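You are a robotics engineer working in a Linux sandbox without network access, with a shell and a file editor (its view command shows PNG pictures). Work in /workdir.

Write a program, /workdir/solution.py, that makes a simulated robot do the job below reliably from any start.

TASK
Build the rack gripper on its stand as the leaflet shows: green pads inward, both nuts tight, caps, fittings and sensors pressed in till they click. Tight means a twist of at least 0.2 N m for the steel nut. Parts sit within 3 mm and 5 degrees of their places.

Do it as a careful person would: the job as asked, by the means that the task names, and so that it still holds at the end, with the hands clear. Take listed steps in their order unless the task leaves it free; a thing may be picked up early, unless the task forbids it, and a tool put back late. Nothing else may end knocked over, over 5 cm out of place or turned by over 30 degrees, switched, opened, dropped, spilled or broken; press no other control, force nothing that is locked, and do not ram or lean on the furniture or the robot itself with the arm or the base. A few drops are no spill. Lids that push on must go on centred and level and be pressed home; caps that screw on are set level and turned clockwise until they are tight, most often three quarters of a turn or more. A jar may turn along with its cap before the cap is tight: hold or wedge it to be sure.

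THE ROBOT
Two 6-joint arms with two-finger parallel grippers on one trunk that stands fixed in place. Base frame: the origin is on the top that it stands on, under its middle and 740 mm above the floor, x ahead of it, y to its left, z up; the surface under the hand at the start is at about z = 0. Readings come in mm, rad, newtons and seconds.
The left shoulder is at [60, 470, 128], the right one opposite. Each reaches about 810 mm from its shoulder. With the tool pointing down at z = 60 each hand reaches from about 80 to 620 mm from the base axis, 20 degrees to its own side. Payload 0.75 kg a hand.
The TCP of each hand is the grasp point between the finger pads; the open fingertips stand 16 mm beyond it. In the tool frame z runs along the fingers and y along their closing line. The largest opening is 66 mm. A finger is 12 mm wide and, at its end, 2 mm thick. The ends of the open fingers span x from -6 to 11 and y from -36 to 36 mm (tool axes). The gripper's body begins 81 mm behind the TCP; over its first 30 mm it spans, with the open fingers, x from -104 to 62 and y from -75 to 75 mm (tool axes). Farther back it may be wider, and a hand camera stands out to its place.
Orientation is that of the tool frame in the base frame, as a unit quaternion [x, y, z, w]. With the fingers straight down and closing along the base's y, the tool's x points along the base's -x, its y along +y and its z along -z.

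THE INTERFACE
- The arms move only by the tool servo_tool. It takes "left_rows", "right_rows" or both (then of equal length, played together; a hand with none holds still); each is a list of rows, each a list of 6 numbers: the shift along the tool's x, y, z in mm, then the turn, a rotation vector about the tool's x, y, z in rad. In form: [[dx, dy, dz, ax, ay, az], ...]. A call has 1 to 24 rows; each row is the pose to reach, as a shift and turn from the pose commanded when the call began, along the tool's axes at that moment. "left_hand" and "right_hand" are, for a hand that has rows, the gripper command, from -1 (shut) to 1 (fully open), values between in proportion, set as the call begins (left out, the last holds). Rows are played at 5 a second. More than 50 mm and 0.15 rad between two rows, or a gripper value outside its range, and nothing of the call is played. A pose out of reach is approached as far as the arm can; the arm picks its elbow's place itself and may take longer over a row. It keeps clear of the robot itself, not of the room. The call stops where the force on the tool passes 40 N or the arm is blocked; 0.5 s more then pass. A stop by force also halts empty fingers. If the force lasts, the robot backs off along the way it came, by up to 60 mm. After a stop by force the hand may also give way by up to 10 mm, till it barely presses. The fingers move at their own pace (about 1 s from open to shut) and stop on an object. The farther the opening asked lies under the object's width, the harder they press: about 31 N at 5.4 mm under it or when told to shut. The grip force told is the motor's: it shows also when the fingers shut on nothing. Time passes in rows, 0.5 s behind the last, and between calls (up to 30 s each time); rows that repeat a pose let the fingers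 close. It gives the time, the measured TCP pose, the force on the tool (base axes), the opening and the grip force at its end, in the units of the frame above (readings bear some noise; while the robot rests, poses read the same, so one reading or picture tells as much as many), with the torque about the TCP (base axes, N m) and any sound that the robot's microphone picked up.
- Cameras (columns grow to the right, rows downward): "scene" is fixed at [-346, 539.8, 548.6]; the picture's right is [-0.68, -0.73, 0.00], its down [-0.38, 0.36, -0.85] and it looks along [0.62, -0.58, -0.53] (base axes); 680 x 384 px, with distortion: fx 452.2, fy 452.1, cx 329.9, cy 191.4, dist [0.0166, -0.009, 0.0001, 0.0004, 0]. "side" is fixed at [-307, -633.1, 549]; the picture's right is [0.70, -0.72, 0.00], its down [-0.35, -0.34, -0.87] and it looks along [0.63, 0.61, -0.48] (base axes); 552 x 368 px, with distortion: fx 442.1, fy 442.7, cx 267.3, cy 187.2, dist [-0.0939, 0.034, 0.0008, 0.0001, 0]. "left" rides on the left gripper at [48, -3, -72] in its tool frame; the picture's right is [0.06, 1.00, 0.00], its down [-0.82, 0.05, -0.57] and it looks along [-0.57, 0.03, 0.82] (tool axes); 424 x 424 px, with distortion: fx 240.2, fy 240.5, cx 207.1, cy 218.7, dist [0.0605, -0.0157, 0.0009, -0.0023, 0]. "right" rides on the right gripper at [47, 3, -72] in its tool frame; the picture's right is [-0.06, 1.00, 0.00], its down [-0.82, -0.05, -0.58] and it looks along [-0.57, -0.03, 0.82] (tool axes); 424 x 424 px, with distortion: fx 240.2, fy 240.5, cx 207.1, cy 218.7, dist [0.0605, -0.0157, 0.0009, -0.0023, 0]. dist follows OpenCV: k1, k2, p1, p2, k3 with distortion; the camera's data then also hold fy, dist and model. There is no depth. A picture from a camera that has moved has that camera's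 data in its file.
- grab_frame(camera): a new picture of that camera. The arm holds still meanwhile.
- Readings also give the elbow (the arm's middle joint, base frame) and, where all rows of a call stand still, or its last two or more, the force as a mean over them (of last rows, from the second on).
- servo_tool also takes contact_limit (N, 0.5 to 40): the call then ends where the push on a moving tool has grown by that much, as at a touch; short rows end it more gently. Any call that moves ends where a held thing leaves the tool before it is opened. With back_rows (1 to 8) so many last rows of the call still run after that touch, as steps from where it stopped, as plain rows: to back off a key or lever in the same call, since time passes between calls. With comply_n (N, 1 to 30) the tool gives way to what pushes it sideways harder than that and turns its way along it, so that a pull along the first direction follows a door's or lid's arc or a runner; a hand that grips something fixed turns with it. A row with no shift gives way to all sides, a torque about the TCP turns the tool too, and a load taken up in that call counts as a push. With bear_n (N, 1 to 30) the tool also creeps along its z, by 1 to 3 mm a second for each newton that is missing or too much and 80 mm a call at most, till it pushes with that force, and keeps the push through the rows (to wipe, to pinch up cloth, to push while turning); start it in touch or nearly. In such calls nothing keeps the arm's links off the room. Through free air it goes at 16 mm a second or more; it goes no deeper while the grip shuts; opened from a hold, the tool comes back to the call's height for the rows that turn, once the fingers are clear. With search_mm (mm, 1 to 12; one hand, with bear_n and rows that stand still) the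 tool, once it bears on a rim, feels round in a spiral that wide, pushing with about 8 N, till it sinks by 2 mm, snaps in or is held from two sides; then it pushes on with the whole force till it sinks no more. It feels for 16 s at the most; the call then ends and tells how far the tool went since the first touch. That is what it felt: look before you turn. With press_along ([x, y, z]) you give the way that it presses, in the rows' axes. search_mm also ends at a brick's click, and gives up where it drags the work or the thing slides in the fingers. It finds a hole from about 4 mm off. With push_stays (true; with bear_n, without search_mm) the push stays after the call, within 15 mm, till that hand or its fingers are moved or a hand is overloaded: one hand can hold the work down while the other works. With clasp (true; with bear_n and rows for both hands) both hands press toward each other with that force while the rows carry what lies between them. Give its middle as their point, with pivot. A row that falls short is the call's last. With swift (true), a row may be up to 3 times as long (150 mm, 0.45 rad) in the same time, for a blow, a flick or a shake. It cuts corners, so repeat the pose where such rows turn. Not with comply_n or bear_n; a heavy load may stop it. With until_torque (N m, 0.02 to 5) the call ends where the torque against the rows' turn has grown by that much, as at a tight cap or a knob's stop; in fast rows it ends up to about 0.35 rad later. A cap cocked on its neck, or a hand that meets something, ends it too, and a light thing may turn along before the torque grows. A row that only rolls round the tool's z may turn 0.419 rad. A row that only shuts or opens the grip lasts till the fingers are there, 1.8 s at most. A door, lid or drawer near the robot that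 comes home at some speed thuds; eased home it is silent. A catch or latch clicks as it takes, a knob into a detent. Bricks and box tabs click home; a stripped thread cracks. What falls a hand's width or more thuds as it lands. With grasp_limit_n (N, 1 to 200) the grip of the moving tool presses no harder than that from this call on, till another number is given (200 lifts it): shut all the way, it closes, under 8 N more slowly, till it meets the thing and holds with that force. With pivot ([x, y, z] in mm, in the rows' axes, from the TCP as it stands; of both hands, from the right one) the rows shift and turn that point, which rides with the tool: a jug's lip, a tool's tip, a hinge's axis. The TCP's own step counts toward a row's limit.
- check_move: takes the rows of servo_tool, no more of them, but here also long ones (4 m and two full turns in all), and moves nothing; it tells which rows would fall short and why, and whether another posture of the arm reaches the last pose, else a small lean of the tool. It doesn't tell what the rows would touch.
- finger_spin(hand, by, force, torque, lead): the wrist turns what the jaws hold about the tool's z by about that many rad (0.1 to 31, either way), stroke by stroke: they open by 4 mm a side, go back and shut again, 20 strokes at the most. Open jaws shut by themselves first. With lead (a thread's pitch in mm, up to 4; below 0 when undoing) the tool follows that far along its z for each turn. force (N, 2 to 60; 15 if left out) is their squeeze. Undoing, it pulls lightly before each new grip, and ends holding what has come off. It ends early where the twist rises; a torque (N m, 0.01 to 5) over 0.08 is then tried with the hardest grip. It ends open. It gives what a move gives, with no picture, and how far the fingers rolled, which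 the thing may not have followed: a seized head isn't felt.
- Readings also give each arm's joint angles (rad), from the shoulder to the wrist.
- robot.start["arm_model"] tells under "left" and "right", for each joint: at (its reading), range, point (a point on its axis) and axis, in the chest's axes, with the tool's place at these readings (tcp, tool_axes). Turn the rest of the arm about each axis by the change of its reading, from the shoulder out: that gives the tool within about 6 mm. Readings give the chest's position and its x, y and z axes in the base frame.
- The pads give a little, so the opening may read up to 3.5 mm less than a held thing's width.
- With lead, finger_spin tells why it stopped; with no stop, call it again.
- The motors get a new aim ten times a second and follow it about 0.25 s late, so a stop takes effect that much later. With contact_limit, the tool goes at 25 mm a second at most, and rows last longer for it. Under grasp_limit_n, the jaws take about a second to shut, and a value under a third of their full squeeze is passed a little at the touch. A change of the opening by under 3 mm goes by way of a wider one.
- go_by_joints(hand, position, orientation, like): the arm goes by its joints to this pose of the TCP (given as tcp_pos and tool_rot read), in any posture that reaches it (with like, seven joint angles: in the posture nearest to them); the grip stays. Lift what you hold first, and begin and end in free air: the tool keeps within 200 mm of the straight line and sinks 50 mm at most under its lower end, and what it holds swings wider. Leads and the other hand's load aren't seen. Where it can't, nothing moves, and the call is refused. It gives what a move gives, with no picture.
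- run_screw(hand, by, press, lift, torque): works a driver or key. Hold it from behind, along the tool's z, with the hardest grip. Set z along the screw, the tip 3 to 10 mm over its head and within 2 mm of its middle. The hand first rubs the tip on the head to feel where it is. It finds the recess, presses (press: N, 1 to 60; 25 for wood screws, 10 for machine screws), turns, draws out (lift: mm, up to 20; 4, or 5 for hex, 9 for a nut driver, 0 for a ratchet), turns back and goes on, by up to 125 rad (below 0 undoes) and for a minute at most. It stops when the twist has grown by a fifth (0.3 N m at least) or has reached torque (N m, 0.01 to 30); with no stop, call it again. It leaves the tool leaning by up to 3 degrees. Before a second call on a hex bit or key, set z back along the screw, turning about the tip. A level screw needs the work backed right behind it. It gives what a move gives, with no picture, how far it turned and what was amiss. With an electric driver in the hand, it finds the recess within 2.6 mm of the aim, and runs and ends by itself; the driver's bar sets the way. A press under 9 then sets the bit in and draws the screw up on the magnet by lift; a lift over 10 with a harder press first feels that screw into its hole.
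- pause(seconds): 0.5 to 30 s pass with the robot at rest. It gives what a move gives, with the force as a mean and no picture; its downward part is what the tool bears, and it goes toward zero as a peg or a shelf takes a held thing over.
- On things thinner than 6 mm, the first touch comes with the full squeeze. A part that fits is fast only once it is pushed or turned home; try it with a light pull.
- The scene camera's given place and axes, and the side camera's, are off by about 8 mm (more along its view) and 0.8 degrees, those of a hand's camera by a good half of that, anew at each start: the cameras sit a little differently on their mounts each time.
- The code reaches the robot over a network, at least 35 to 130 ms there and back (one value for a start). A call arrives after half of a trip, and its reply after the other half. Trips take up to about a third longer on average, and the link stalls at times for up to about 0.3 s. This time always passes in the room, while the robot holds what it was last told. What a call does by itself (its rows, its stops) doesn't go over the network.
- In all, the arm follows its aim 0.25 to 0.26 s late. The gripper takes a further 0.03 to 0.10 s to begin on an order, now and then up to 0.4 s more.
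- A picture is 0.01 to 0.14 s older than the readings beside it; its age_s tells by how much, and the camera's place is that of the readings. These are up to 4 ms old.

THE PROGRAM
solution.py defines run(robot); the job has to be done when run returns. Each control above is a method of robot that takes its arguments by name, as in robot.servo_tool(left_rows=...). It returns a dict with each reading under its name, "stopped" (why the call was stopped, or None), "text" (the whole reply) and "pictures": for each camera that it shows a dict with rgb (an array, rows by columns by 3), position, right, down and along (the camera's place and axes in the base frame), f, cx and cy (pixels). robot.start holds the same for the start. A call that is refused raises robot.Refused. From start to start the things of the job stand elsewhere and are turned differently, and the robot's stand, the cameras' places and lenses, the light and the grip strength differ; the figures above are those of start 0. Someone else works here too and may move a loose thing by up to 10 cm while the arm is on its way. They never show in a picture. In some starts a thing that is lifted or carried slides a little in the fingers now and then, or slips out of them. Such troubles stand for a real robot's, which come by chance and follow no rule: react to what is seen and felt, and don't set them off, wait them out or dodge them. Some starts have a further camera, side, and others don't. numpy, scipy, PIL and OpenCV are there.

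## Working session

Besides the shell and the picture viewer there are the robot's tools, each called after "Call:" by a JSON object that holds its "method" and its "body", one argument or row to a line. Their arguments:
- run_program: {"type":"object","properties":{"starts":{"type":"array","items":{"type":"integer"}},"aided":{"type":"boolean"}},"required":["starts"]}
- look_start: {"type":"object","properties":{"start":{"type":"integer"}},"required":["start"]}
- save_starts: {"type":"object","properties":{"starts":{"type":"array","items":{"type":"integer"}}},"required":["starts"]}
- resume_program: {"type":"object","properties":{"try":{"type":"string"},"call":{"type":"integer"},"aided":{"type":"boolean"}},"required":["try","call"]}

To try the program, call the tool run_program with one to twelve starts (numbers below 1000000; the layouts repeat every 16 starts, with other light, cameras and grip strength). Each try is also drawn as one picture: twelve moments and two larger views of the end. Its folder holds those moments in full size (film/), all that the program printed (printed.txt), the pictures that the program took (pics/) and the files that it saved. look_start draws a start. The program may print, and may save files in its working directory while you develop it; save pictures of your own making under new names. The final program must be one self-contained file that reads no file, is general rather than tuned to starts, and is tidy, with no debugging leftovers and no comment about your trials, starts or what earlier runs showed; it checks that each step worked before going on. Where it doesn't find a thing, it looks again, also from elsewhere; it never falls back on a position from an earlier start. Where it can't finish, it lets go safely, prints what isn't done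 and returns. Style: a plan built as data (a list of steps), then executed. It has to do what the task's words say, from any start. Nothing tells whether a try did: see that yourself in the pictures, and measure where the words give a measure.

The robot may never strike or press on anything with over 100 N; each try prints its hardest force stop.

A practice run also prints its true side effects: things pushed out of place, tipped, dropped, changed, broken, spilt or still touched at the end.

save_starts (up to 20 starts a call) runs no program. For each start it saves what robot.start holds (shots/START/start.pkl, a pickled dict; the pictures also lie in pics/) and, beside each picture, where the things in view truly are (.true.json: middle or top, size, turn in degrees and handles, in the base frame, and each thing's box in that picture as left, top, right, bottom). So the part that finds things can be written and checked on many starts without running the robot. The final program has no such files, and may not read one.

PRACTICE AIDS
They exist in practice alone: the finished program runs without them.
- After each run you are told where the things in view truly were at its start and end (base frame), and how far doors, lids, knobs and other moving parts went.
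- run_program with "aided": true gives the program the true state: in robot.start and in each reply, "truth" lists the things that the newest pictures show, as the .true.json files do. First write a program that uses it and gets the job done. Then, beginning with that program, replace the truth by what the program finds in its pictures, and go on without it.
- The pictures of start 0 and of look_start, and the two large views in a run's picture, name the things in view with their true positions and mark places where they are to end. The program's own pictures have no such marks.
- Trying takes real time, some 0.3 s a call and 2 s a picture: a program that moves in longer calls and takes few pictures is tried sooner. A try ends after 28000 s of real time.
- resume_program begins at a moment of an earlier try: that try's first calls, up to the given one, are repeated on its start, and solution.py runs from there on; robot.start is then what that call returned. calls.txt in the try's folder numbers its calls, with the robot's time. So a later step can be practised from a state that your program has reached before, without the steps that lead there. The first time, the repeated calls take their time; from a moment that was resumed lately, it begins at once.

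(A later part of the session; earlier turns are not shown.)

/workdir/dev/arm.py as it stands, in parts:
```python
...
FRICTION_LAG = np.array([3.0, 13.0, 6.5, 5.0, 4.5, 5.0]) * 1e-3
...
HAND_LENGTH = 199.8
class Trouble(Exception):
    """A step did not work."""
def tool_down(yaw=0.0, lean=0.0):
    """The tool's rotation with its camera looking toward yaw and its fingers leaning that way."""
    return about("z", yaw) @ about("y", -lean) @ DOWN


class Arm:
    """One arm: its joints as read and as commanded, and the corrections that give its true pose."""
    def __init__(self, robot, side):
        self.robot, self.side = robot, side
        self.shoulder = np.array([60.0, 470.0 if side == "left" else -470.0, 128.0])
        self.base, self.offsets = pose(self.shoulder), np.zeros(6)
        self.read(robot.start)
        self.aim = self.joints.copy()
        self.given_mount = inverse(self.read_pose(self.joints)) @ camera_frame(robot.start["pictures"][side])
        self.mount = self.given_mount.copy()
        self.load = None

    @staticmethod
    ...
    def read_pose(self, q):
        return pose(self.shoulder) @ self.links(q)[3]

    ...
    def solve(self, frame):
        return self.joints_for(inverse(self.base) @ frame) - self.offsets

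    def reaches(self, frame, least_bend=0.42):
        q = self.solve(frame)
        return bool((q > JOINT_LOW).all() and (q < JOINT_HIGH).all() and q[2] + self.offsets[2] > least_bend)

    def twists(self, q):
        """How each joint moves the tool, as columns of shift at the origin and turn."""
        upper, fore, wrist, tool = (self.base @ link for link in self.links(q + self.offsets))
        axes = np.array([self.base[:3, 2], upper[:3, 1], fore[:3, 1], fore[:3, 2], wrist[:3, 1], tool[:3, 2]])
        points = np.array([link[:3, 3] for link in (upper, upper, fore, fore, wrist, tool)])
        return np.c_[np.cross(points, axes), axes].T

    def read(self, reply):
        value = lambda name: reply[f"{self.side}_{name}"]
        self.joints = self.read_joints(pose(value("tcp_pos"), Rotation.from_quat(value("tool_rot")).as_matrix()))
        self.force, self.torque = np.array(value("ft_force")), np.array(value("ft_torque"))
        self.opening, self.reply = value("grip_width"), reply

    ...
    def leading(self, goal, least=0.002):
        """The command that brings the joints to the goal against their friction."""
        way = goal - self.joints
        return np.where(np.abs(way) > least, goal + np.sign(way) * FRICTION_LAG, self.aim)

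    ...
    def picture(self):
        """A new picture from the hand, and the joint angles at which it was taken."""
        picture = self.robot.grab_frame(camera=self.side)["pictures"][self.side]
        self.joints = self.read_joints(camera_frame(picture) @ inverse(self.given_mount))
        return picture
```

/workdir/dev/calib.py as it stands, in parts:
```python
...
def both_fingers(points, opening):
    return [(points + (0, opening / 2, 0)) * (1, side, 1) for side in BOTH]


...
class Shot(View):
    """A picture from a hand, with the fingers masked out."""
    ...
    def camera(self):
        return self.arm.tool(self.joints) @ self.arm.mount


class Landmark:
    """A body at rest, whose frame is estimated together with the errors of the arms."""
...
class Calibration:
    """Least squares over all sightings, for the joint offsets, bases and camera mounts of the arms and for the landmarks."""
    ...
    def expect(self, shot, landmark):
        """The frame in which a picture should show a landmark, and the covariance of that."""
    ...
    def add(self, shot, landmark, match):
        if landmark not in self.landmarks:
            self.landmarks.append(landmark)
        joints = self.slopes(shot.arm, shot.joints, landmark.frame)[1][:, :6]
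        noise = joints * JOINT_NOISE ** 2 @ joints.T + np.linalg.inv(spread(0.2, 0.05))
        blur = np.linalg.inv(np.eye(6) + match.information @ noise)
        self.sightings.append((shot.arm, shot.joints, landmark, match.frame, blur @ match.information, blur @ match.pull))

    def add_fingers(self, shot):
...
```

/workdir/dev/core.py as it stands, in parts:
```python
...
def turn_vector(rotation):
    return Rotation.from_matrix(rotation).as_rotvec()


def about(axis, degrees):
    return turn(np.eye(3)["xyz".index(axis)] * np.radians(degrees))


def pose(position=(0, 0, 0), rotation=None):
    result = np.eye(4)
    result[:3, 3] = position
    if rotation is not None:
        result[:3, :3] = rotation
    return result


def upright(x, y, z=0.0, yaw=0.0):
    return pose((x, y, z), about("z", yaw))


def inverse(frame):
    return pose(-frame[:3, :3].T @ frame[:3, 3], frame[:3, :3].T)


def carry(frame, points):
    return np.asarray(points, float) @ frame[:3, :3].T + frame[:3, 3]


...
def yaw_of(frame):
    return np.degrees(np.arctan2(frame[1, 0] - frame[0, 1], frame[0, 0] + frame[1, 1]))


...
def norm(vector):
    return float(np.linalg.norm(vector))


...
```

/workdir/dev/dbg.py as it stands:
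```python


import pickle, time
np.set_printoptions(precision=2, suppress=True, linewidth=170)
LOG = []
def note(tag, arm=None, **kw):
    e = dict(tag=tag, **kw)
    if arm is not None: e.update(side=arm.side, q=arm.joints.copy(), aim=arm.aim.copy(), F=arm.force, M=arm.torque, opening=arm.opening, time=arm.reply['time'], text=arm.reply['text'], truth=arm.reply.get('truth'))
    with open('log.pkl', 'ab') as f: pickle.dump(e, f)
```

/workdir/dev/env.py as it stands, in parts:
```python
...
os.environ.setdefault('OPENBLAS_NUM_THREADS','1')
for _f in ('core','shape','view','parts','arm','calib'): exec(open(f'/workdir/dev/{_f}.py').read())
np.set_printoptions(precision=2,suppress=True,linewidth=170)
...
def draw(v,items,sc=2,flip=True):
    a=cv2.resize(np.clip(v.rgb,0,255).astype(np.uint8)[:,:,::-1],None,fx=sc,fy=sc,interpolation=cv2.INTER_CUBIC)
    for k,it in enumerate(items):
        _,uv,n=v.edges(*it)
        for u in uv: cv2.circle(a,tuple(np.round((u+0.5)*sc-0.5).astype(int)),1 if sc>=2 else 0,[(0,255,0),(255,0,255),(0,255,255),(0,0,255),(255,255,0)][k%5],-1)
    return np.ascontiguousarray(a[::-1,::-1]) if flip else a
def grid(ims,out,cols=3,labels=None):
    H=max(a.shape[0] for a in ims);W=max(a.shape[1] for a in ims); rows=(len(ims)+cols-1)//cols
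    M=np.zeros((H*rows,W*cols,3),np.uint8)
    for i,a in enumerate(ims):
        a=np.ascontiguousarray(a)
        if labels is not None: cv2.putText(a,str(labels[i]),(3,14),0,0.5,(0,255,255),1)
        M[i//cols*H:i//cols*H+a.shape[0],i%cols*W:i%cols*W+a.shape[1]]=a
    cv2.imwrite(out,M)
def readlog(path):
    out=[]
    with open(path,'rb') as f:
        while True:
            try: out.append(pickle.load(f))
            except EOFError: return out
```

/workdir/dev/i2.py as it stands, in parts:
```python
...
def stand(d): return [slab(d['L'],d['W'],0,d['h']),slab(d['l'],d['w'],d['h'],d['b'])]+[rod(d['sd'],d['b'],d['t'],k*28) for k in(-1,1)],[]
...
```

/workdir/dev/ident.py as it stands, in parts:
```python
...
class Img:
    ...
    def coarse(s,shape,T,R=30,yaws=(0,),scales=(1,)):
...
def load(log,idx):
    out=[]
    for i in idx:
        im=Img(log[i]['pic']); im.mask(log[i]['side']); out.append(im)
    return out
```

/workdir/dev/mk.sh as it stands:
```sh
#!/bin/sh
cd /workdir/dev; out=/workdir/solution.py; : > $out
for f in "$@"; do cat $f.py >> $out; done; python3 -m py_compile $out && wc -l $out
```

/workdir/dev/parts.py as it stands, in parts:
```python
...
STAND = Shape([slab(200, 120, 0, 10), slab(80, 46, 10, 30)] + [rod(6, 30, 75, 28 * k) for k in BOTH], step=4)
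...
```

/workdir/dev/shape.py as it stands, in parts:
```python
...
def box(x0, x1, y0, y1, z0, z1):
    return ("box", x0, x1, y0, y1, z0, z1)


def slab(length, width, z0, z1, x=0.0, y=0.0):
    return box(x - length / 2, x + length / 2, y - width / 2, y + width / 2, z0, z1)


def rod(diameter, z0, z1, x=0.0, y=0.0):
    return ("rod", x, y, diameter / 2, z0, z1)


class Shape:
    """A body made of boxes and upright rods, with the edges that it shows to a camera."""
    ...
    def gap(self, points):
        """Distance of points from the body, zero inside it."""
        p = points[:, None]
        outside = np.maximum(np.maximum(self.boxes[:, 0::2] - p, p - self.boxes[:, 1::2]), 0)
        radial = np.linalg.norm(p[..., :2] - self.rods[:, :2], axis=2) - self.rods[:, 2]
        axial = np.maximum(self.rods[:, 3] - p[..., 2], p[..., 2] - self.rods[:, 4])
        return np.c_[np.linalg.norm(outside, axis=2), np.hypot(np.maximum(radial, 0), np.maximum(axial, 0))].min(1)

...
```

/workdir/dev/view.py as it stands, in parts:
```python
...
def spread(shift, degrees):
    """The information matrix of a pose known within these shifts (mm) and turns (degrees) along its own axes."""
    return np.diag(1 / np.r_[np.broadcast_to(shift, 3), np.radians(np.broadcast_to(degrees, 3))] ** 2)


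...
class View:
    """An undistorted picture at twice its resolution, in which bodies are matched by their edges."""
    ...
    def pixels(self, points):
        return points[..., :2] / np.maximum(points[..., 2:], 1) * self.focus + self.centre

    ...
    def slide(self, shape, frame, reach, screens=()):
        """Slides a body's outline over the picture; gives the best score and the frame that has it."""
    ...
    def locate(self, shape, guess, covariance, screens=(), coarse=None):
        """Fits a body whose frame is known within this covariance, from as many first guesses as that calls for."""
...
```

View /workdir/v/a.png

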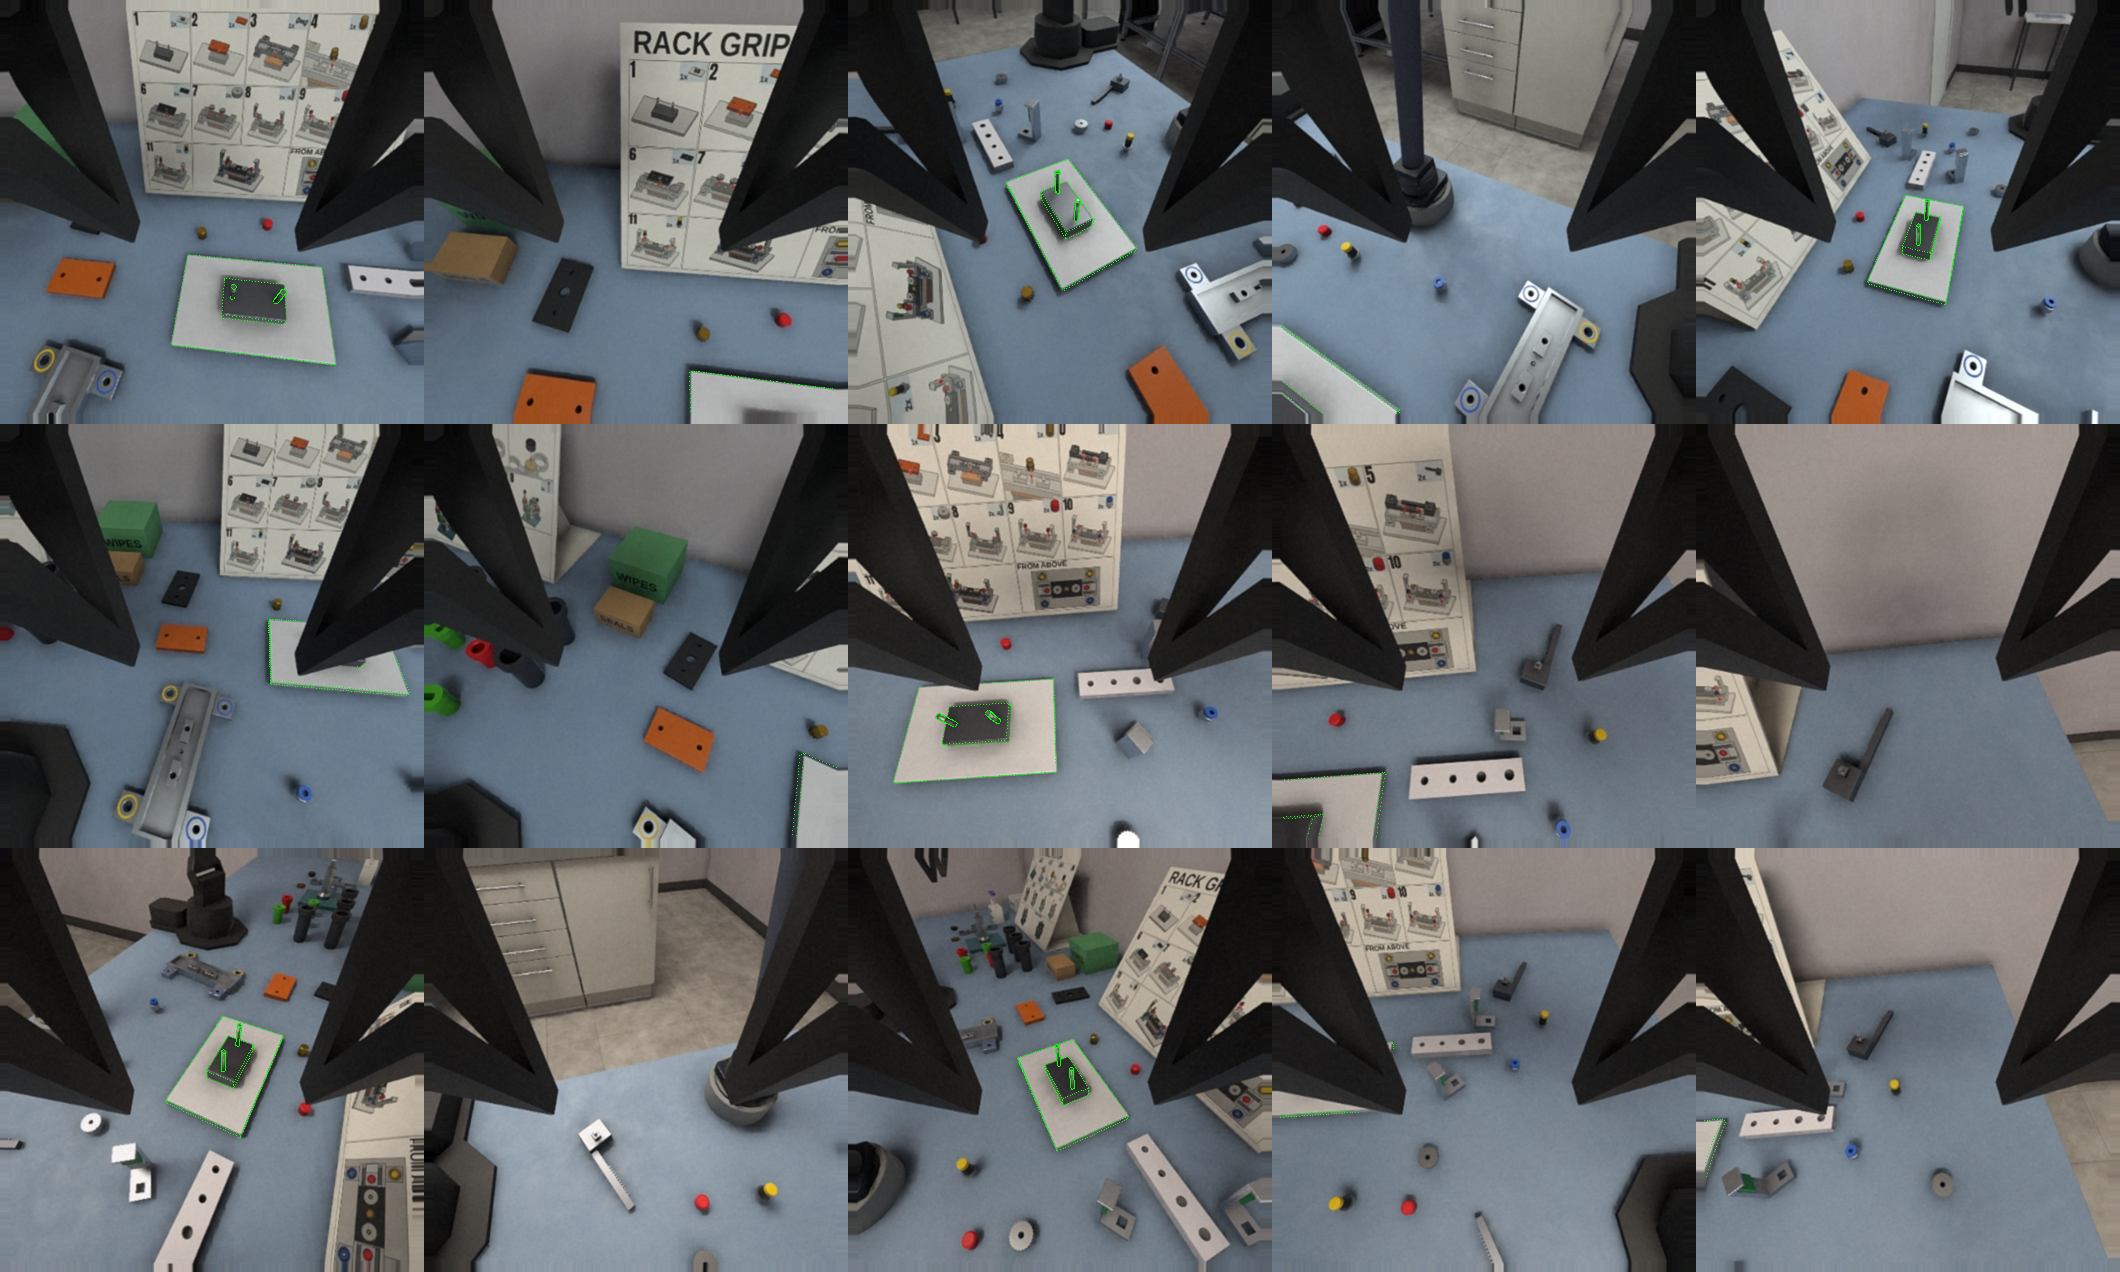

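```bash
cd /workdir; cat > dev/room.py <<'E'


# ---------------------------------------------------------------- room for the hands

MAST_FOOT = Shape([rod(106, 0, 52), rod(80, 52, 115)], step=50)
MAST = Shape([rod(44, 0, 480)], step=50)
ARM_FOOT = Shape([rod(250, 0, 22), rod(125, 22, 85), rod(100, 85, 190), box(-205, -60, -55, 55, 0, 65)], step=50)
LEAFLET = Shape([box(0, 3, -210, 210, 0, 297)], step=12)
LEAFLET_FOOT = Shape([box(0, 200, -210, 210, 0, 4), box(120, 160, -210, 210, 0, 190)], step=50)
HOLDER = Shape([slab(136, 32, 0, 18)], step=4)
PAD = np.array([3.0, 0.0, 16.0])


def skin(low, high, step):
    """Points on the faces of a box."""
    axes = [np.linspace(a, b, int(np.ceil((b - a) / step)) + 1) for a, b in zip(low, high)]
    points = np.stack(np.meshgrid(*axes), -1).reshape(-1, 3)
    return points[((points == low) | (points == high)).any(1)]


def finger_skin():
    levels = np.array([[16.3, -2, 10, 2.2], [10, -5, 11, 4.5], [-2, -8, 14, 9.5], [-40, -21, 24, 19], [-52, -25, 29, 19], [-81, -25, 29, 19]])
    rings = []
    for z in np.r_[16.3:-10:-3.5, -14:-82:-7]:
        x0, x1, thick = (np.interp(-z, -levels[:, 0], levels[:, k]) for k in (1, 2, 3))
        inner = np.interp(-z, (-16, 50), (0, 5.5))
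        rings.append(skin((x0, inner, z), (x1, max(thick, inner), z), 5 if z > -10 else 10))
    return np.concatenate(rings)


FINGER_SKIN = finger_skin()
PALM_SKIN = np.concatenate([skin((-30, -75, -112), (30, 75, -81), 14), skin((-104, -28, -135), (-30, 28, -81), 14),
                            skin((30, -20, -100), (62, 20, -62), 11), skin((-36, -36, -235), (36, 36, -112), 24)])


def hand_skin(opening):
    return np.concatenate(both_fingers(FINGER_SKIN, opening) + [PALM_SKIN])


def raised(frame, height):
    return pose((0, 0, height)) @ frame


def clearance(points, bodies, enough=30.0):
    """The least distance of the points from the bodies, each a shape and its frame."""
    for shape, frame in bodies:
        local = carry(inverse(frame), points)
        near = local[((local > shape.low - enough) & (local < shape.high + enough)).all(1)]
        if len(near):
            enough = min(enough, shape.gap(near).min())
    return enough


def swept(points, height):
    return np.concatenate([points + (0, 0, z) for z in np.linspace(0, height, int(height // 16) + 2)])
E
cat > dev/bench.py <<'E'


# ---------------------------------------------------------------- the bench

class Part:
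    """A part of the job: resting somewhere as a landmark, or held in a hand."""

    def __init__(self, kind, frame):
        self.kind, self.rest, self.seat = kind, Landmark(frame), None
        self.in_hand = self.in_hand_doubt = None


class Bench:
    """What is known of the table: the arms, the stand, the parts and whatever is in the way."""

    def __init__(self, robot):
        self.robot = robot
        self.arms = [Arm(robot, side) for side in ("left", "right")]
        self.calibration = Calibration(self.arms)
        self.stand, self.parts = None, []
        self.fixtures = [(MAST_FOOT, pose()), (MAST, pose((5, 0, 110), about("y", -19.8)))]
        self.fixtures += [(ARM_FOOT, upright(*arm.shoulder[:2])) for arm in self.arms]

    def bodies(self, without=None):
        resting = [(part.kind.shape, part.rest.frame) for part in self.parts if part.rest and part is not without]
        return self.fixtures + ([(STAND, self.stand.frame)] if self.stand else []) + resting

    def set_stand(self, frame):
        self.stand = Landmark(frame)
        self.fixtures += [(LEAFLET, frame @ upright(0, -175, 0, -90) @ pose(rotation=about("y", 30))), (HOLDER, frame @ upright(-205, -55))]

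    def shoot(self, arm):
        shot = Shot(arm, arm.picture())
        if arm.load is None and sum(owner is arm for owner, _ in self.calibration.mount_sightings) < 3:
            self.calibration.add_fingers(shot)
        return shot

    def screens(self, shot, without):
        """The bodies that may hide others in a picture, with their frames in the camera."""
        back = inverse(shot.camera)
        near = [(shape, back @ frame, 0.6) for shape, frame in self.bodies()
                if frame is not without.frame and norm(frame[:2, 3] - without.frame[:2, 3]) < 130]
        held = shot.arm.load
        return near + ([(held.kind.shape, inverse(shot.arm.mount) @ held.in_hand, 1.2)] if held else [])

    def sight(self, shot, shape, landmark, least=0.42, coarse=None):
        """Matches a landmark where it is expected, and learns from that if it is there."""
        match = shot.locate(shape, *self.calibration.expect(shot, landmark), self.screens(shot, landmark), coarse)
        if match.score < least or match.count < 25:
            return None
        self.calibration.add(shot, landmark, match)
        self.calibration.solve()
        return match

    def route(self, arm, goal):
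        """Joint angles to pass on the way to a tool frame, the lowest way that keeps clear of everything."""
        start, bodies = arm.tool(), self.bodies()
        points = hand_skin(arm.opening)[::2]
        if arm.load:
            points = np.r_[points, carry(arm.load.in_hand, arm.load.kind.coarse.points)]
        best = (-1.0, None)
        for lift in (0, 25, 50, 80, 120, 160, 200):
            for detour in (False, True):
                level = max(start[2, 3], goal[2, 3]) + lift
                corners = [arm.solve(arm.drawn_in(raised(frame, level - frame[2, 3]))) for frame in (start, goal)]
                if detour:
                    middle = arm.tool(np.mean(corners, 0))
                    middle[:2, 3] += 0.4 * ((250, 0.6 * arm.shoulder[1]) - middle[:2, 3])
                    corners.insert(1, arm.solve(arm.drawn_in(raised(middle, level - middle[2, 3]))))
                path = np.concatenate([np.linspace(a, b, int(np.abs(a - b).max() / 0.05) + 2) for a, b in zip(corners, corners[1:])])
                cloud = np.concatenate([carry(arm.tool(q), points) for q in path])
                room = min(clearance(cloud, bodies), cloud[:, 2].min())
                best = max(best, (room, corners), key=lambda way: way[0])
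                if room > 18:
                    return corners
        return best[1]

    def travel(self, arm, goal, opening=None):
        for other in self.arms:
            if other is not arm and not other.parked:
                self.park(other)
        self.move(arm, goal, opening)

    def move(self, arm, goal, opening=None):
        corners, end = self.route(arm, goal), arm.solve(goal)
        last = next((q for q in corners[::-1] + [arm.joints] if np.abs(end - q).max() > 0.01), end)
        rows = arm.rows(corners + [end + np.sign(end - last) * FRICTION_LAG])
        arm.parked = False
        if not arm.play(rows + rows[-1:], opening):
            raise Trouble(f"the {arm.side} arm was stopped on its way")

    def park(self, arm):
        outward = np.sign(arm.shoulder[1])
        self.move(arm, pose((250, 400 * outward, 270), tool_down(-20 * outward)))
        arm.parked = True
E
python3 - <<'E'
s=open('/workdir/dev/arm.py').read()
s=s.replace("        self.load = None\n","        self.load, self.parked = None, False\n")
s=s.replace('''    def twists(self, q):''','''    def drawn_in(self, frame):
        """The frame moved toward the shoulder as far as the arm needs to reach it."""
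        wrist = frame[:3, 3] - HAND_LENGTH * frame[:3, 2] - self.shoulder
        spare = np.sqrt(max(585 ** 2 - wrist[2] ** 2, 100 ** 2)) / norm(wrist[:2])
        return pose(np.r_[wrist[:2] * min(spare - 1, 0), 0]) @ frame

    def twists(self, q):''')
s+='''
    def settle(self, goal, point=(0, 0, 16), within=(0.8, 1.5, 0.6), tries=6, **options):
        """Steps toward a tool frame until a point of the tool is within so many mm across and in height, and degrees."""
        for attempt in range(tries + 1):
            tool = self.tool()
            miss = carry(goal, point) - carry(tool, point)
            misses = norm(miss[:2]), abs(miss[2]), np.degrees(norm(turn_vector(goal[:3, :3] @ tool[:3, :3].T)))
            if attempt == tries or (np.array(misses) < within).all():
                return misses
            if not self.play(self.rows([self.leading(self.solve(goal))], 20), **options):
                return misses
'''
open('/workdir/dev/arm.py','w').write(s)
E
cat >> dev/dbg.py <<'E'
class Counted:
    def __init__(s, robot): s.r = robot; s.n = 0; s.start = robot.start; s.Refused = robot.Refused; s.last = robot.start
    def __getattr__(s, name):
        f = getattr(s.r, name)
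        def call(**kw):
            s.n += 1; rep = f(**kw)
            if 'time' in rep: s.last = rep
            return rep
        return call
NAMES = {'wrist plate': 'PLATE', 'gripper housing': 'HOUSING', 'brass pinion': 'PINION', 'gripper cover': 'COVER', 'toothed jaw': 'JAW', 'gripper finger': 'FINGER', 'steel nut': 'NUT', 'finger cap': 'CAP', 'air fitting': 'FITTING', 'jaw sensor': 'SENSOR'}
def consts(): return {k: v for k, v in globals().items() if k.isupper() and isinstance(v, (Kind, Shape))}
def checkpoint(bench, name):
    table = {id(v): k for k, v in consts().items()}
    class P(pickle.Pickler):
        def persistent_id(s, o):
            if isinstance(o, Counted): return ('robot',)
            if isinstance(o, type) and o.__name__ in globals() and globals()[o.__name__] is o: return ('name', o.__name__)
            if id(o) in table: return ('name', table[id(o)])
    with open(f'cp_{name}.pkl', 'wb') as f: P(f).dump((bench.robot.n, bench))
    print('checkpoint', name, 'call', bench.robot.n, 'time', bench.robot.last['time'])
def restore(robot, path):
    class U(pickle.Unpickler):
        def persistent_load(s, p): return robot if p[0] == 'robot' else globals()[p[1]]
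    n, bench = U(open(path, 'rb')).load(); robot.n = n
    return bench
_play = Arm.play
def play(self, rows, opening=None, **o):
    q0, a0 = self.joints.copy(), self.aim.copy(); ok = _play(self, rows, opening, **o)
    note('play', self, q0=q0, aim0=a0, rows=np.array(rows), options={k: v for k, v in o.items() if 'rows' not in k}, ok=ok)
    return ok
Arm.play = play
def tail(reply): return ' | '.join(l for l in reply['text'].split('\n') if not l.startswith(('left', 'right', 'chest', 'time', 'truth')) or 'reach' in l)[:400]
E
cat > dev/x4.py <<'E'
LOOKOUTS = {"left": ((280, 80, 280, 0, 0), (390, 170, 260, -125, 0), (280, 230, 280, -80, 10), (260, 60, 170, 10, 0), (330, 140, 160, -100, 0), (400, 60, 170, -175, -10)),
            "right": ((290, -70, 280, 0, 0), (380, -130, 260, 120, 0), (250, -150, 280, 70, 10), (250, -20, 170, 30, 10), (330, -70, 160, 100, 0), (380, -30, 170, 160, -10))}
def find_stand(shot):
    back = inverse(shot.camera)
    starts = sorted((shot.slide(STAND, back @ upright(x, y, 0, yaw), 28) for x in range(220, 441, 55) for y in range(-110, 131, 60) for yaw in (82, 86, 90, 94, 98)), key=lambda s: -s[0])
    return max((shot.match(STAND, s[1], spread(15, 4), reaches=(8, 4, 2, 2)) for s in starts[:4]), key=lambda m: m.score * min(m.count, 200))
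def run(robot):
    robot = Counted(robot); b = Bench(robot)
    for t in robot.start['truth']['things'] if isinstance(robot.start['truth'], dict) else robot.start['truth']:
        p = Part(globals()[NAMES[t['name']]], upright(*t['centre'][:2], 0, t['yaw'])); p.rest.prior = spread((6, 6, .2), (.05, .05, 2)); b.parts.append(p)
    print(len(b.parts))
    for a in b.arms:
        for x, y, z, yaw, lean in LOOKOUTS[a.side]:
            b.travel(a, a.drawn_in(pose((x, y, z), tool_down(yaw, lean)))); sh = b.shoot(a)
            if b.stand is None:
                W = sh.camera @ find_stand(sh).frame; b.set_stand(upright(W[0, 3], W[1, 3], 0, yaw_of(W)))
            m = b.sight(sh, STAND, b.stand); b.calibration.solve()
        print(a.side, np.degrees(a.offsets), b.stand.frame[:3, 3])
    checkpoint(b, 'cal')
    L, R = b.arms
    b.park(R); b.move(L, pose((300, 170, 230), tool_down(0)))
    for P, yaw, lean in (((300, -60, 330), 90, 45), ((300, -40, 260), 90, 60)):
        b.move(R, pose(P, tool_down(yaw, lean))); 
        for ly in (0, -90, -150):
            b.move(L, pose((300, 170, 230), tool_down(ly))); pic = R.picture(); note('hand', R, pic=pic, other=L.tool(), C=R.tool() @ R.mount)
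    b.park(R)
    rng = np.random.default_rng(0)
    for k in range(10):
        T = b.stand.frame @ pose((rng.uniform(-40, 70), rng.uniform(-40, 40), 125), tool_down(rng.choice([180, -90, -120]), rng.choice([0, 15])))
        if not L.reaches(T): continue
        b.travel(L, raised(T, 25)); n = robot.n; r = L.settle(T, within=(.5, 1, .5), tries=8); n = robot.n - n
        sh = b.shoot(L); G, cov = b.calibration.expect(sh, b.stand); m = sh.locate(STAND, G, cov + np.linalg.inv(spread(1.5, .4)), b.screens(sh, b.stand))
        print(n, np.array(r), 'seen', round(m.score, 2), carry(b.stand.frame @ inverse(m.frame) @ inverse(L.mount), (0, 0, 16)) - carry(L.tool(), (0, 0, 16)))
        if k % 3 == 0:
            T = L.read_pose(L.aim); t = robot.last['time']; q = L.joints.copy()
            L.read(robot.go_by_joints(hand='left', position=T[:3, 3].tolist(), orientation=Rotation.from_matrix(T[:3, :3]).as_quat().tolist())); note('gbj', L)
            print('   gbj', robot.last['time'] - t, (L.joints - q) * 1000, (L.joints - L.aim) * 1000, tail(L.reply))
E
dev/mk.sh core shape view parts arm calib room bench dbg x4; sed -i "s/'parts','arm','calib')/'parts','arm','calib','room','bench')/" dev/env.py
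```

```text
879 /workdir/solution.py
```

Call:
{"method": "run_program", "body": {
  "starts": [0],
  "aided": true
}}

```text
start 0: the program ran to its end; ended at 171 s after 147 calls; force stops 0; side effects: none; picture: runs/008_start0/film.png
truly, at the start (base frame, mm): wrist plate middle [326.0, 291.0, 5.0], turned 90.0 degrees; gripper housing middle [148.0, 258.0, 9.0], turned -8.0 degrees; brass pinion middle [415.0, 123.0, 11.0], turned 45.0 degrees; gripper cover middle [449.0, 315.0, 4.0], turned -9.0 degrees; toothed jaw middle [52.0, -212.0, 21.0], turned -155.0 degrees; gripper finger middle [413.0, -223.0, 40.0], turned 84.0 degrees; toothed jaw middle [527.0, -286.0, 21.0], turned 154.0 degrees; gripper finger middle [286.0, -163.0, 40.0], turned 125.0 degrees; steel nut middle [263.0, -384.0, 8.0], turned -147.0 degrees; finger cap middle [443.0, 17.0, 8.0], turned -137.0 degrees; air fitting middle [118.0, 107.0, 14.0], turned 63.0 degrees; jaw sensor middle [136.0, -38.0, 20.0], turned 119.0 degrees; steel nut middle [182.0, -135.0, 8.0], turned -54.0 degrees; finger cap middle [127.0, -114.0, 8.0], turned -100.0 degrees; air fitting middle [310.0, -267.0, 14.0], turned -112.0 degrees; jaw sensor middle [398.0, -329.0, 20.0], turned -81.0 degrees
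truly, at the end (base frame, mm): wrist plate middle [326.0, 291.0, 5.0], turned 90.0 degrees; gripper housing middle [148.0, 258.0, 9.0], turned -8.0 degrees; brass pinion middle [415.0, 123.0, 11.0], turned 45.0 degrees; gripper cover middle [449.0, 315.0, 4.0], turned -9.0 degrees; toothed jaw middle [52.0, -212.0, 21.0], turned -155.0 degrees; gripper finger middle [413.0, -223.0, 40.0], turned 84.0 degrees; toothed jaw middle [527.0, -286.0, 21.0], turned 154.0 degrees; gripper finger middle [286.0, -163.0, 40.0], turned 125.0 degrees; steel nut middle [263.0, -384.0, 8.0], turned -147.0 degrees; finger cap middle [443.0, 17.0, 8.0], turned -137.0 degrees; air fitting middle [118.0, 107.0, 14.0], turned 63.0 degrees; jaw sensor middle [136.0, -38.0, 20.0], turned 119.0 degrees; steel nut middle [182.0, -135.0, 8.0], turned -54.0 degrees; finger cap middle [127.0, -114.0, 8.0], turned -100.0 degrees; air fitting middle [310.0, -267.0, 14.0], turned -112.0 degrees; jaw sensor middle [398.0, -329.0, 20.0], turned -81.0 degrees
16
left [-0.    0.04  0.49  0.32 -0.01 -1.11] [313.13  38.98   0.  ]
right [-1.91 -0.25  0.34  4.02 -0.13 -0.49] [321.23  43.24   0.  ]
checkpoint cal call 26 time 45.8
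8 [1.13 1.34 0.33] seen 0.77 [-1.59 -0.68 -0.08]
   gbj 1.0 [-3.49 -6.08  9.38 -0.26 -1.09 -2.99] [ 0.12 17.04  3.77  4.62 -1.27 -4.26] 
8 [1.06 4.59 0.61] seen 0.71 [-1.08 -0.75 -0.42]
8 [0.5  6.12 0.54] seen 0.7 [ 1.15 -0.84 -0.12]
8 [1.43 3.37 0.6 ] seen 0.76 [ 0.72 -1.   -0.22]
   gbj 1.0 [-2.48  0.81 -2.19  0.49  2.77 -0.54] [-1.55 21.04  5.75  8.21 -3.4   0.26] 
8 [0.9  4.34 0.62] seen 0.68 [ 0.22 -2.04  0.43]
8 [2.37 9.6  1.36] seen 0.69 [-3.02  0.23 -0.33]
8 [1.54 8.43 1.04] seen 0.75 [ 0.11 -1.58  0.09]
   gbj 1.0 [ 0.14 -0.18 -1.78 -0.77  0.34  1.49] [ 1.7  25.95 11.72  4.38  2.61  5.69] 
8 [1.09 9.42 1.08] seen 0.68 [-0.09 -0.83 -0.51]
8 [2.8  4.53 1.06] seen 0.67 [ 0.62 -1.28 -0.25]
8 [2.37 7.69 1.21] seen 0.7 [ 0.02 -0.8  -0.71]
   gbj 0.9000000000000057 [-1.56 -0.05 -3.33 -2.28  4.35  0.51] [ -1.07  27.04   8.33 -10.31   9.43   7.6 ]
```

```bash
cd /workdir; cat > dev/k4.py <<'E'
exec(open('/workdir/dev/env.py').read())
np.set_printoptions(precision=1,suppress=True,linewidth=200,formatter={'float':lambda x:f'{x:6.1f}'})
log=readlog('runs/008_start0/log.pkl'); P=[e for e in log if e['tag']=='play']
for e in P[-54:-18]: print(len(e['rows']),'daim',(e['aim']-e['aim0'])*1000,'dq',(e['q']-e['q0'])*1000,'lag',(e['q']-e['aim'])*1000)
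print(P[-20]['q'])
ims=[]
for e in log:
    if e['tag']=='hand':
        v=View(e['pic']); a=draw(v,[],1,False); T=inverse(e['C'])@e['other']
        a=cv2.resize(np.clip(v.rgb*1.6,0,255).astype(np.uint8)[:,:,::-1],None,fx=1.5,fy=1.5)
        for u in v.pixels(carry(T,hand_skin(66))): cv2.circle(a,tuple((u*1.5).astype(int)),0,(0,255,0),-1)
        ims.append(a[::-1,::-1])
grid(ims,'v/a.png',3)
E
python3 dev/k4.py
```

```text
4 daim [  56.4  -27.2   -9.7  125.6 -197.4   30.5] dq [  59.1   -7.5  -16.8  108.0 -188.2   33.7] lag [   1.2   40.8   -1.4   -9.3    5.8    3.5]
2 daim [  -5.5   19.6   56.8    4.8  -75.9  -20.3] dq [  -3.2   -0.3   55.4    9.2  -74.6  -15.1] lag [   3.6   20.9   -2.8   -5.0    7.1    8.7]
1 daim [   0.0    0.0  -13.0    0.0    0.0    0.0] dq [  -1.0    0.1    0.9    1.8   -2.3   -1.9] lag [   2.6   21.0   11.1   -3.2    4.8    6.9]
1 daim [   0.0    0.0    0.0    0.0    0.0    0.0] dq [   0.1    0.3   -1.1   -0.1    0.8    0.2] lag [   2.7   21.2   10.0   -3.2    5.6    7.0]
1 daim [   0.0    0.0    0.0    0.0    0.0    0.0] dq [   0.7   -0.8   -0.4   -3.5    1.3    2.2] lag [   3.4   20.4    9.6   -6.7    6.9    9.3]
1 daim [   0.0    0.0    0.0    0.0    0.0    0.0] dq [  -0.7   -0.8    0.8    1.7   -1.4   -1.4] lag [   2.7   19.6   10.4   -5.0    5.4    7.8]
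1 daim [   0.0    0.0    0.0    0.0    0.0    0.0] dq [  -0.1    0.5   -1.5   -0.0    1.0    0.1] lag [   2.6   20.2    8.9   -5.1    6.4    7.9]
1 daim [   0.0    0.0    0.0    0.0    0.0    0.0] dq [  -0.1    0.2   -0.6    0.0    0.4   -0.1] lag [   2.5   20.3    8.3   -5.1    6.8    7.8]
1 daim [   0.0    0.0    0.0    0.0    0.0    0.0] dq [  -0.8    0.2    0.4    1.7   -2.0   -1.6] lag [   1.7   20.5    8.7   -3.3    4.9    6.2]
9 daim [-101.9  106.1 -205.4 -271.8  148.7 1039.4] dq [-105.1   82.7 -188.8 -262.4  139.3 1023.8] lag [   1.4   -1.6   25.4    4.3   -7.9   -6.7]
2 daim [   6.4   16.3   72.5   -4.5  -84.0   11.6] dq [   3.5   19.6   49.1   -8.8  -74.0   21.8] lag [  -1.5    1.7    2.1    0.0    2.1    3.6]
1 daim [   0.0  -26.0  -13.0   10.0    9.0  -10.0] dq [  -1.0    1.7    0.5    6.5    2.4  -10.5] lag [  -2.6   29.4   15.6   -3.5   -4.5    3.1]
1 daim [   0.0    0.0    0.0    0.0    0.0    0.0] dq [   0.1   -0.8    0.2    0.3    0.6   -1.5] lag [  -2.5   28.6   15.9   -3.2   -3.9    1.6]
1 daim [   0.0    0.0    0.0    0.0    0.0   10.0] dq [  -0.8    0.9   -2.4    4.1    0.8    6.2] lag [  -3.2   29.5   13.5    0.9   -3.1   -2.2]
1 daim [   0.0    0.0    0.0  -10.0    0.0  -10.0] dq [  -0.3   -0.8    0.8   -4.0    0.4   -6.1] lag [  -3.5   28.7   14.2    6.9   -2.7    1.8]
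1 daim [   0.0    0.0    0.0    0.0    0.0   10.0] dq [   1.9   -0.3   -0.5   -5.0    0.4    6.3] lag [  -1.7   28.5   13.8    1.9   -2.3   -1.9]
1 daim [   0.0    0.0    0.0   10.0   -9.0  -10.0] dq [   1.8   -0.3   -0.9    2.3   -0.1    1.0] lag [   0.1   28.2   12.9   -5.8    6.6    9.1]
1 daim [  -6.0    0.0    0.0    0.0    0.0    0.0] dq [  -3.3    0.8   -2.8    8.0    0.9   -7.7] lag [   2.8   29.0   10.1    2.2    7.5    1.4]
13 daim [  27.2  205.8 -400.6  145.6  452.6 -1596.2] dq [  18.0  177.8 -390.7  142.0  444.2 -1594.9] lag [  -2.7    6.9   12.7   -2.7   -2.0    4.8]
1 daim [   0.0  -21.3   88.5  -10.0  -89.2    0.0] dq [   0.4    1.1   70.9   -2.5  -79.8   -7.7] lag [  -2.3   29.2   -4.9    4.7    7.4   -2.9]
1 daim [   0.0    0.0    0.0    0.0    0.0    9.7] dq [   1.7   -2.3    9.4   -7.1   -7.3   10.4] lag [  -0.5   26.9    4.5   -2.4    0.1   -2.3]
1 daim [  -5.6    0.0  -13.0   10.0    9.0  -10.0] dq [  -2.2    3.7   -4.2    9.7    8.6   -1.1] lag [   2.9   30.6   13.2   -2.7   -0.3    6.6]
1 daim [   0.0    0.0    0.0  -10.0   -9.0    0.0] dq [  -0.5   -1.6    2.1   -1.1   -2.2   -0.4] lag [   2.4   29.0   15.3    6.2    6.6    6.2]
1 daim [   0.0    0.0    0.0    0.0    0.0    0.0] dq [  -0.2   -0.4   -1.0   -1.1   -0.3   -0.1] lag [   2.3   28.6   14.3    5.2    6.3    6.2]
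1 daim [   0.0    0.0    0.0    0.0    0.0    0.0] dq [  -0.1   -0.8   -0.4   -1.1   -0.6    0.0] lag [   2.2   27.8   13.9    4.1    5.7    6.2]
1 daim [   0.0    0.0    0.0    0.0    0.0    0.0] dq [  -0.8    0.2   -1.8    1.7    0.5   -0.9] lag [   1.4   28.1   12.2    5.8    6.2    5.3]
1 daim [   0.0    0.0    0.0    0.0    0.0    0.0] dq [   0.1   -1.3   -0.8   -0.4   -2.3    0.1] lag [   1.5   26.8   11.3    5.4    3.9    5.4]
4 daim [-144.6  -71.1   73.2  252.9  -88.9 -174.2] dq [-143.8  -55.3   63.7  242.8  -89.1 -175.5] lag [   2.4   41.7    2.2   -5.7    2.4    4.5]
2 daim [   0.0   10.7   66.1    4.1  -74.5  -19.3] dq [  -0.2   -0.8   59.7    4.6  -70.4  -16.8] lag [   2.2   30.2   -4.2   -5.1    6.5    7.0]
1 daim [   0.0    0.0  -13.0    0.0    0.0    0.0] dq [  -0.3   -1.2    3.3    0.6   -6.4   -1.5] lag [   2.0   29.0   12.1   -4.5    0.1    5.5]
1 daim [   0.0    0.0    0.0    0.0    9.0    0.0] dq [  -0.9   -0.8    1.0    3.9   -1.4   -1.9] lag [   1.1   28.3   13.1   -0.5  -10.3    3.6]
1 daim [   6.4    0.0    0.0  -10.0    0.0    0.0] dq [   1.7    3.6   -6.7   -9.7   13.1   -0.4] lag [  -3.6   31.8    6.4   -0.2    2.9    3.2]
1 daim [   0.0    0.0    0.0   10.0   -9.0    0.0] dq [   1.1   -2.7   -0.8    6.2   -3.4   -0.1] lag [  -2.5   29.1    5.6   -4.1    8.5    3.1]
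1 daim [   0.0    0.0    0.0    0.0    0.0    0.0] dq [   0.3    0.6   -2.1   -0.0    1.6   -1.4] lag [  -2.3   29.8    3.5   -4.1   10.1    1.7]
1 daim [   0.0    0.0   13.0    0.0    0.0   10.0] dq [  -0.2   -0.1    5.5    0.7   -4.4    6.5] lag [  -2.5   29.7   -4.0   -3.3    5.7   -1.8]
1 daim [   0.0    0.0  -13.0    0.0    0.0  -10.0] dq [   0.3    0.6   -0.6   -0.5   -1.1   -5.7] lag [  -2.2   30.3    8.4   -3.8    4.6    2.4]
[  -1.2    0.5    1.2    0.3    1.3   -1.2]
```

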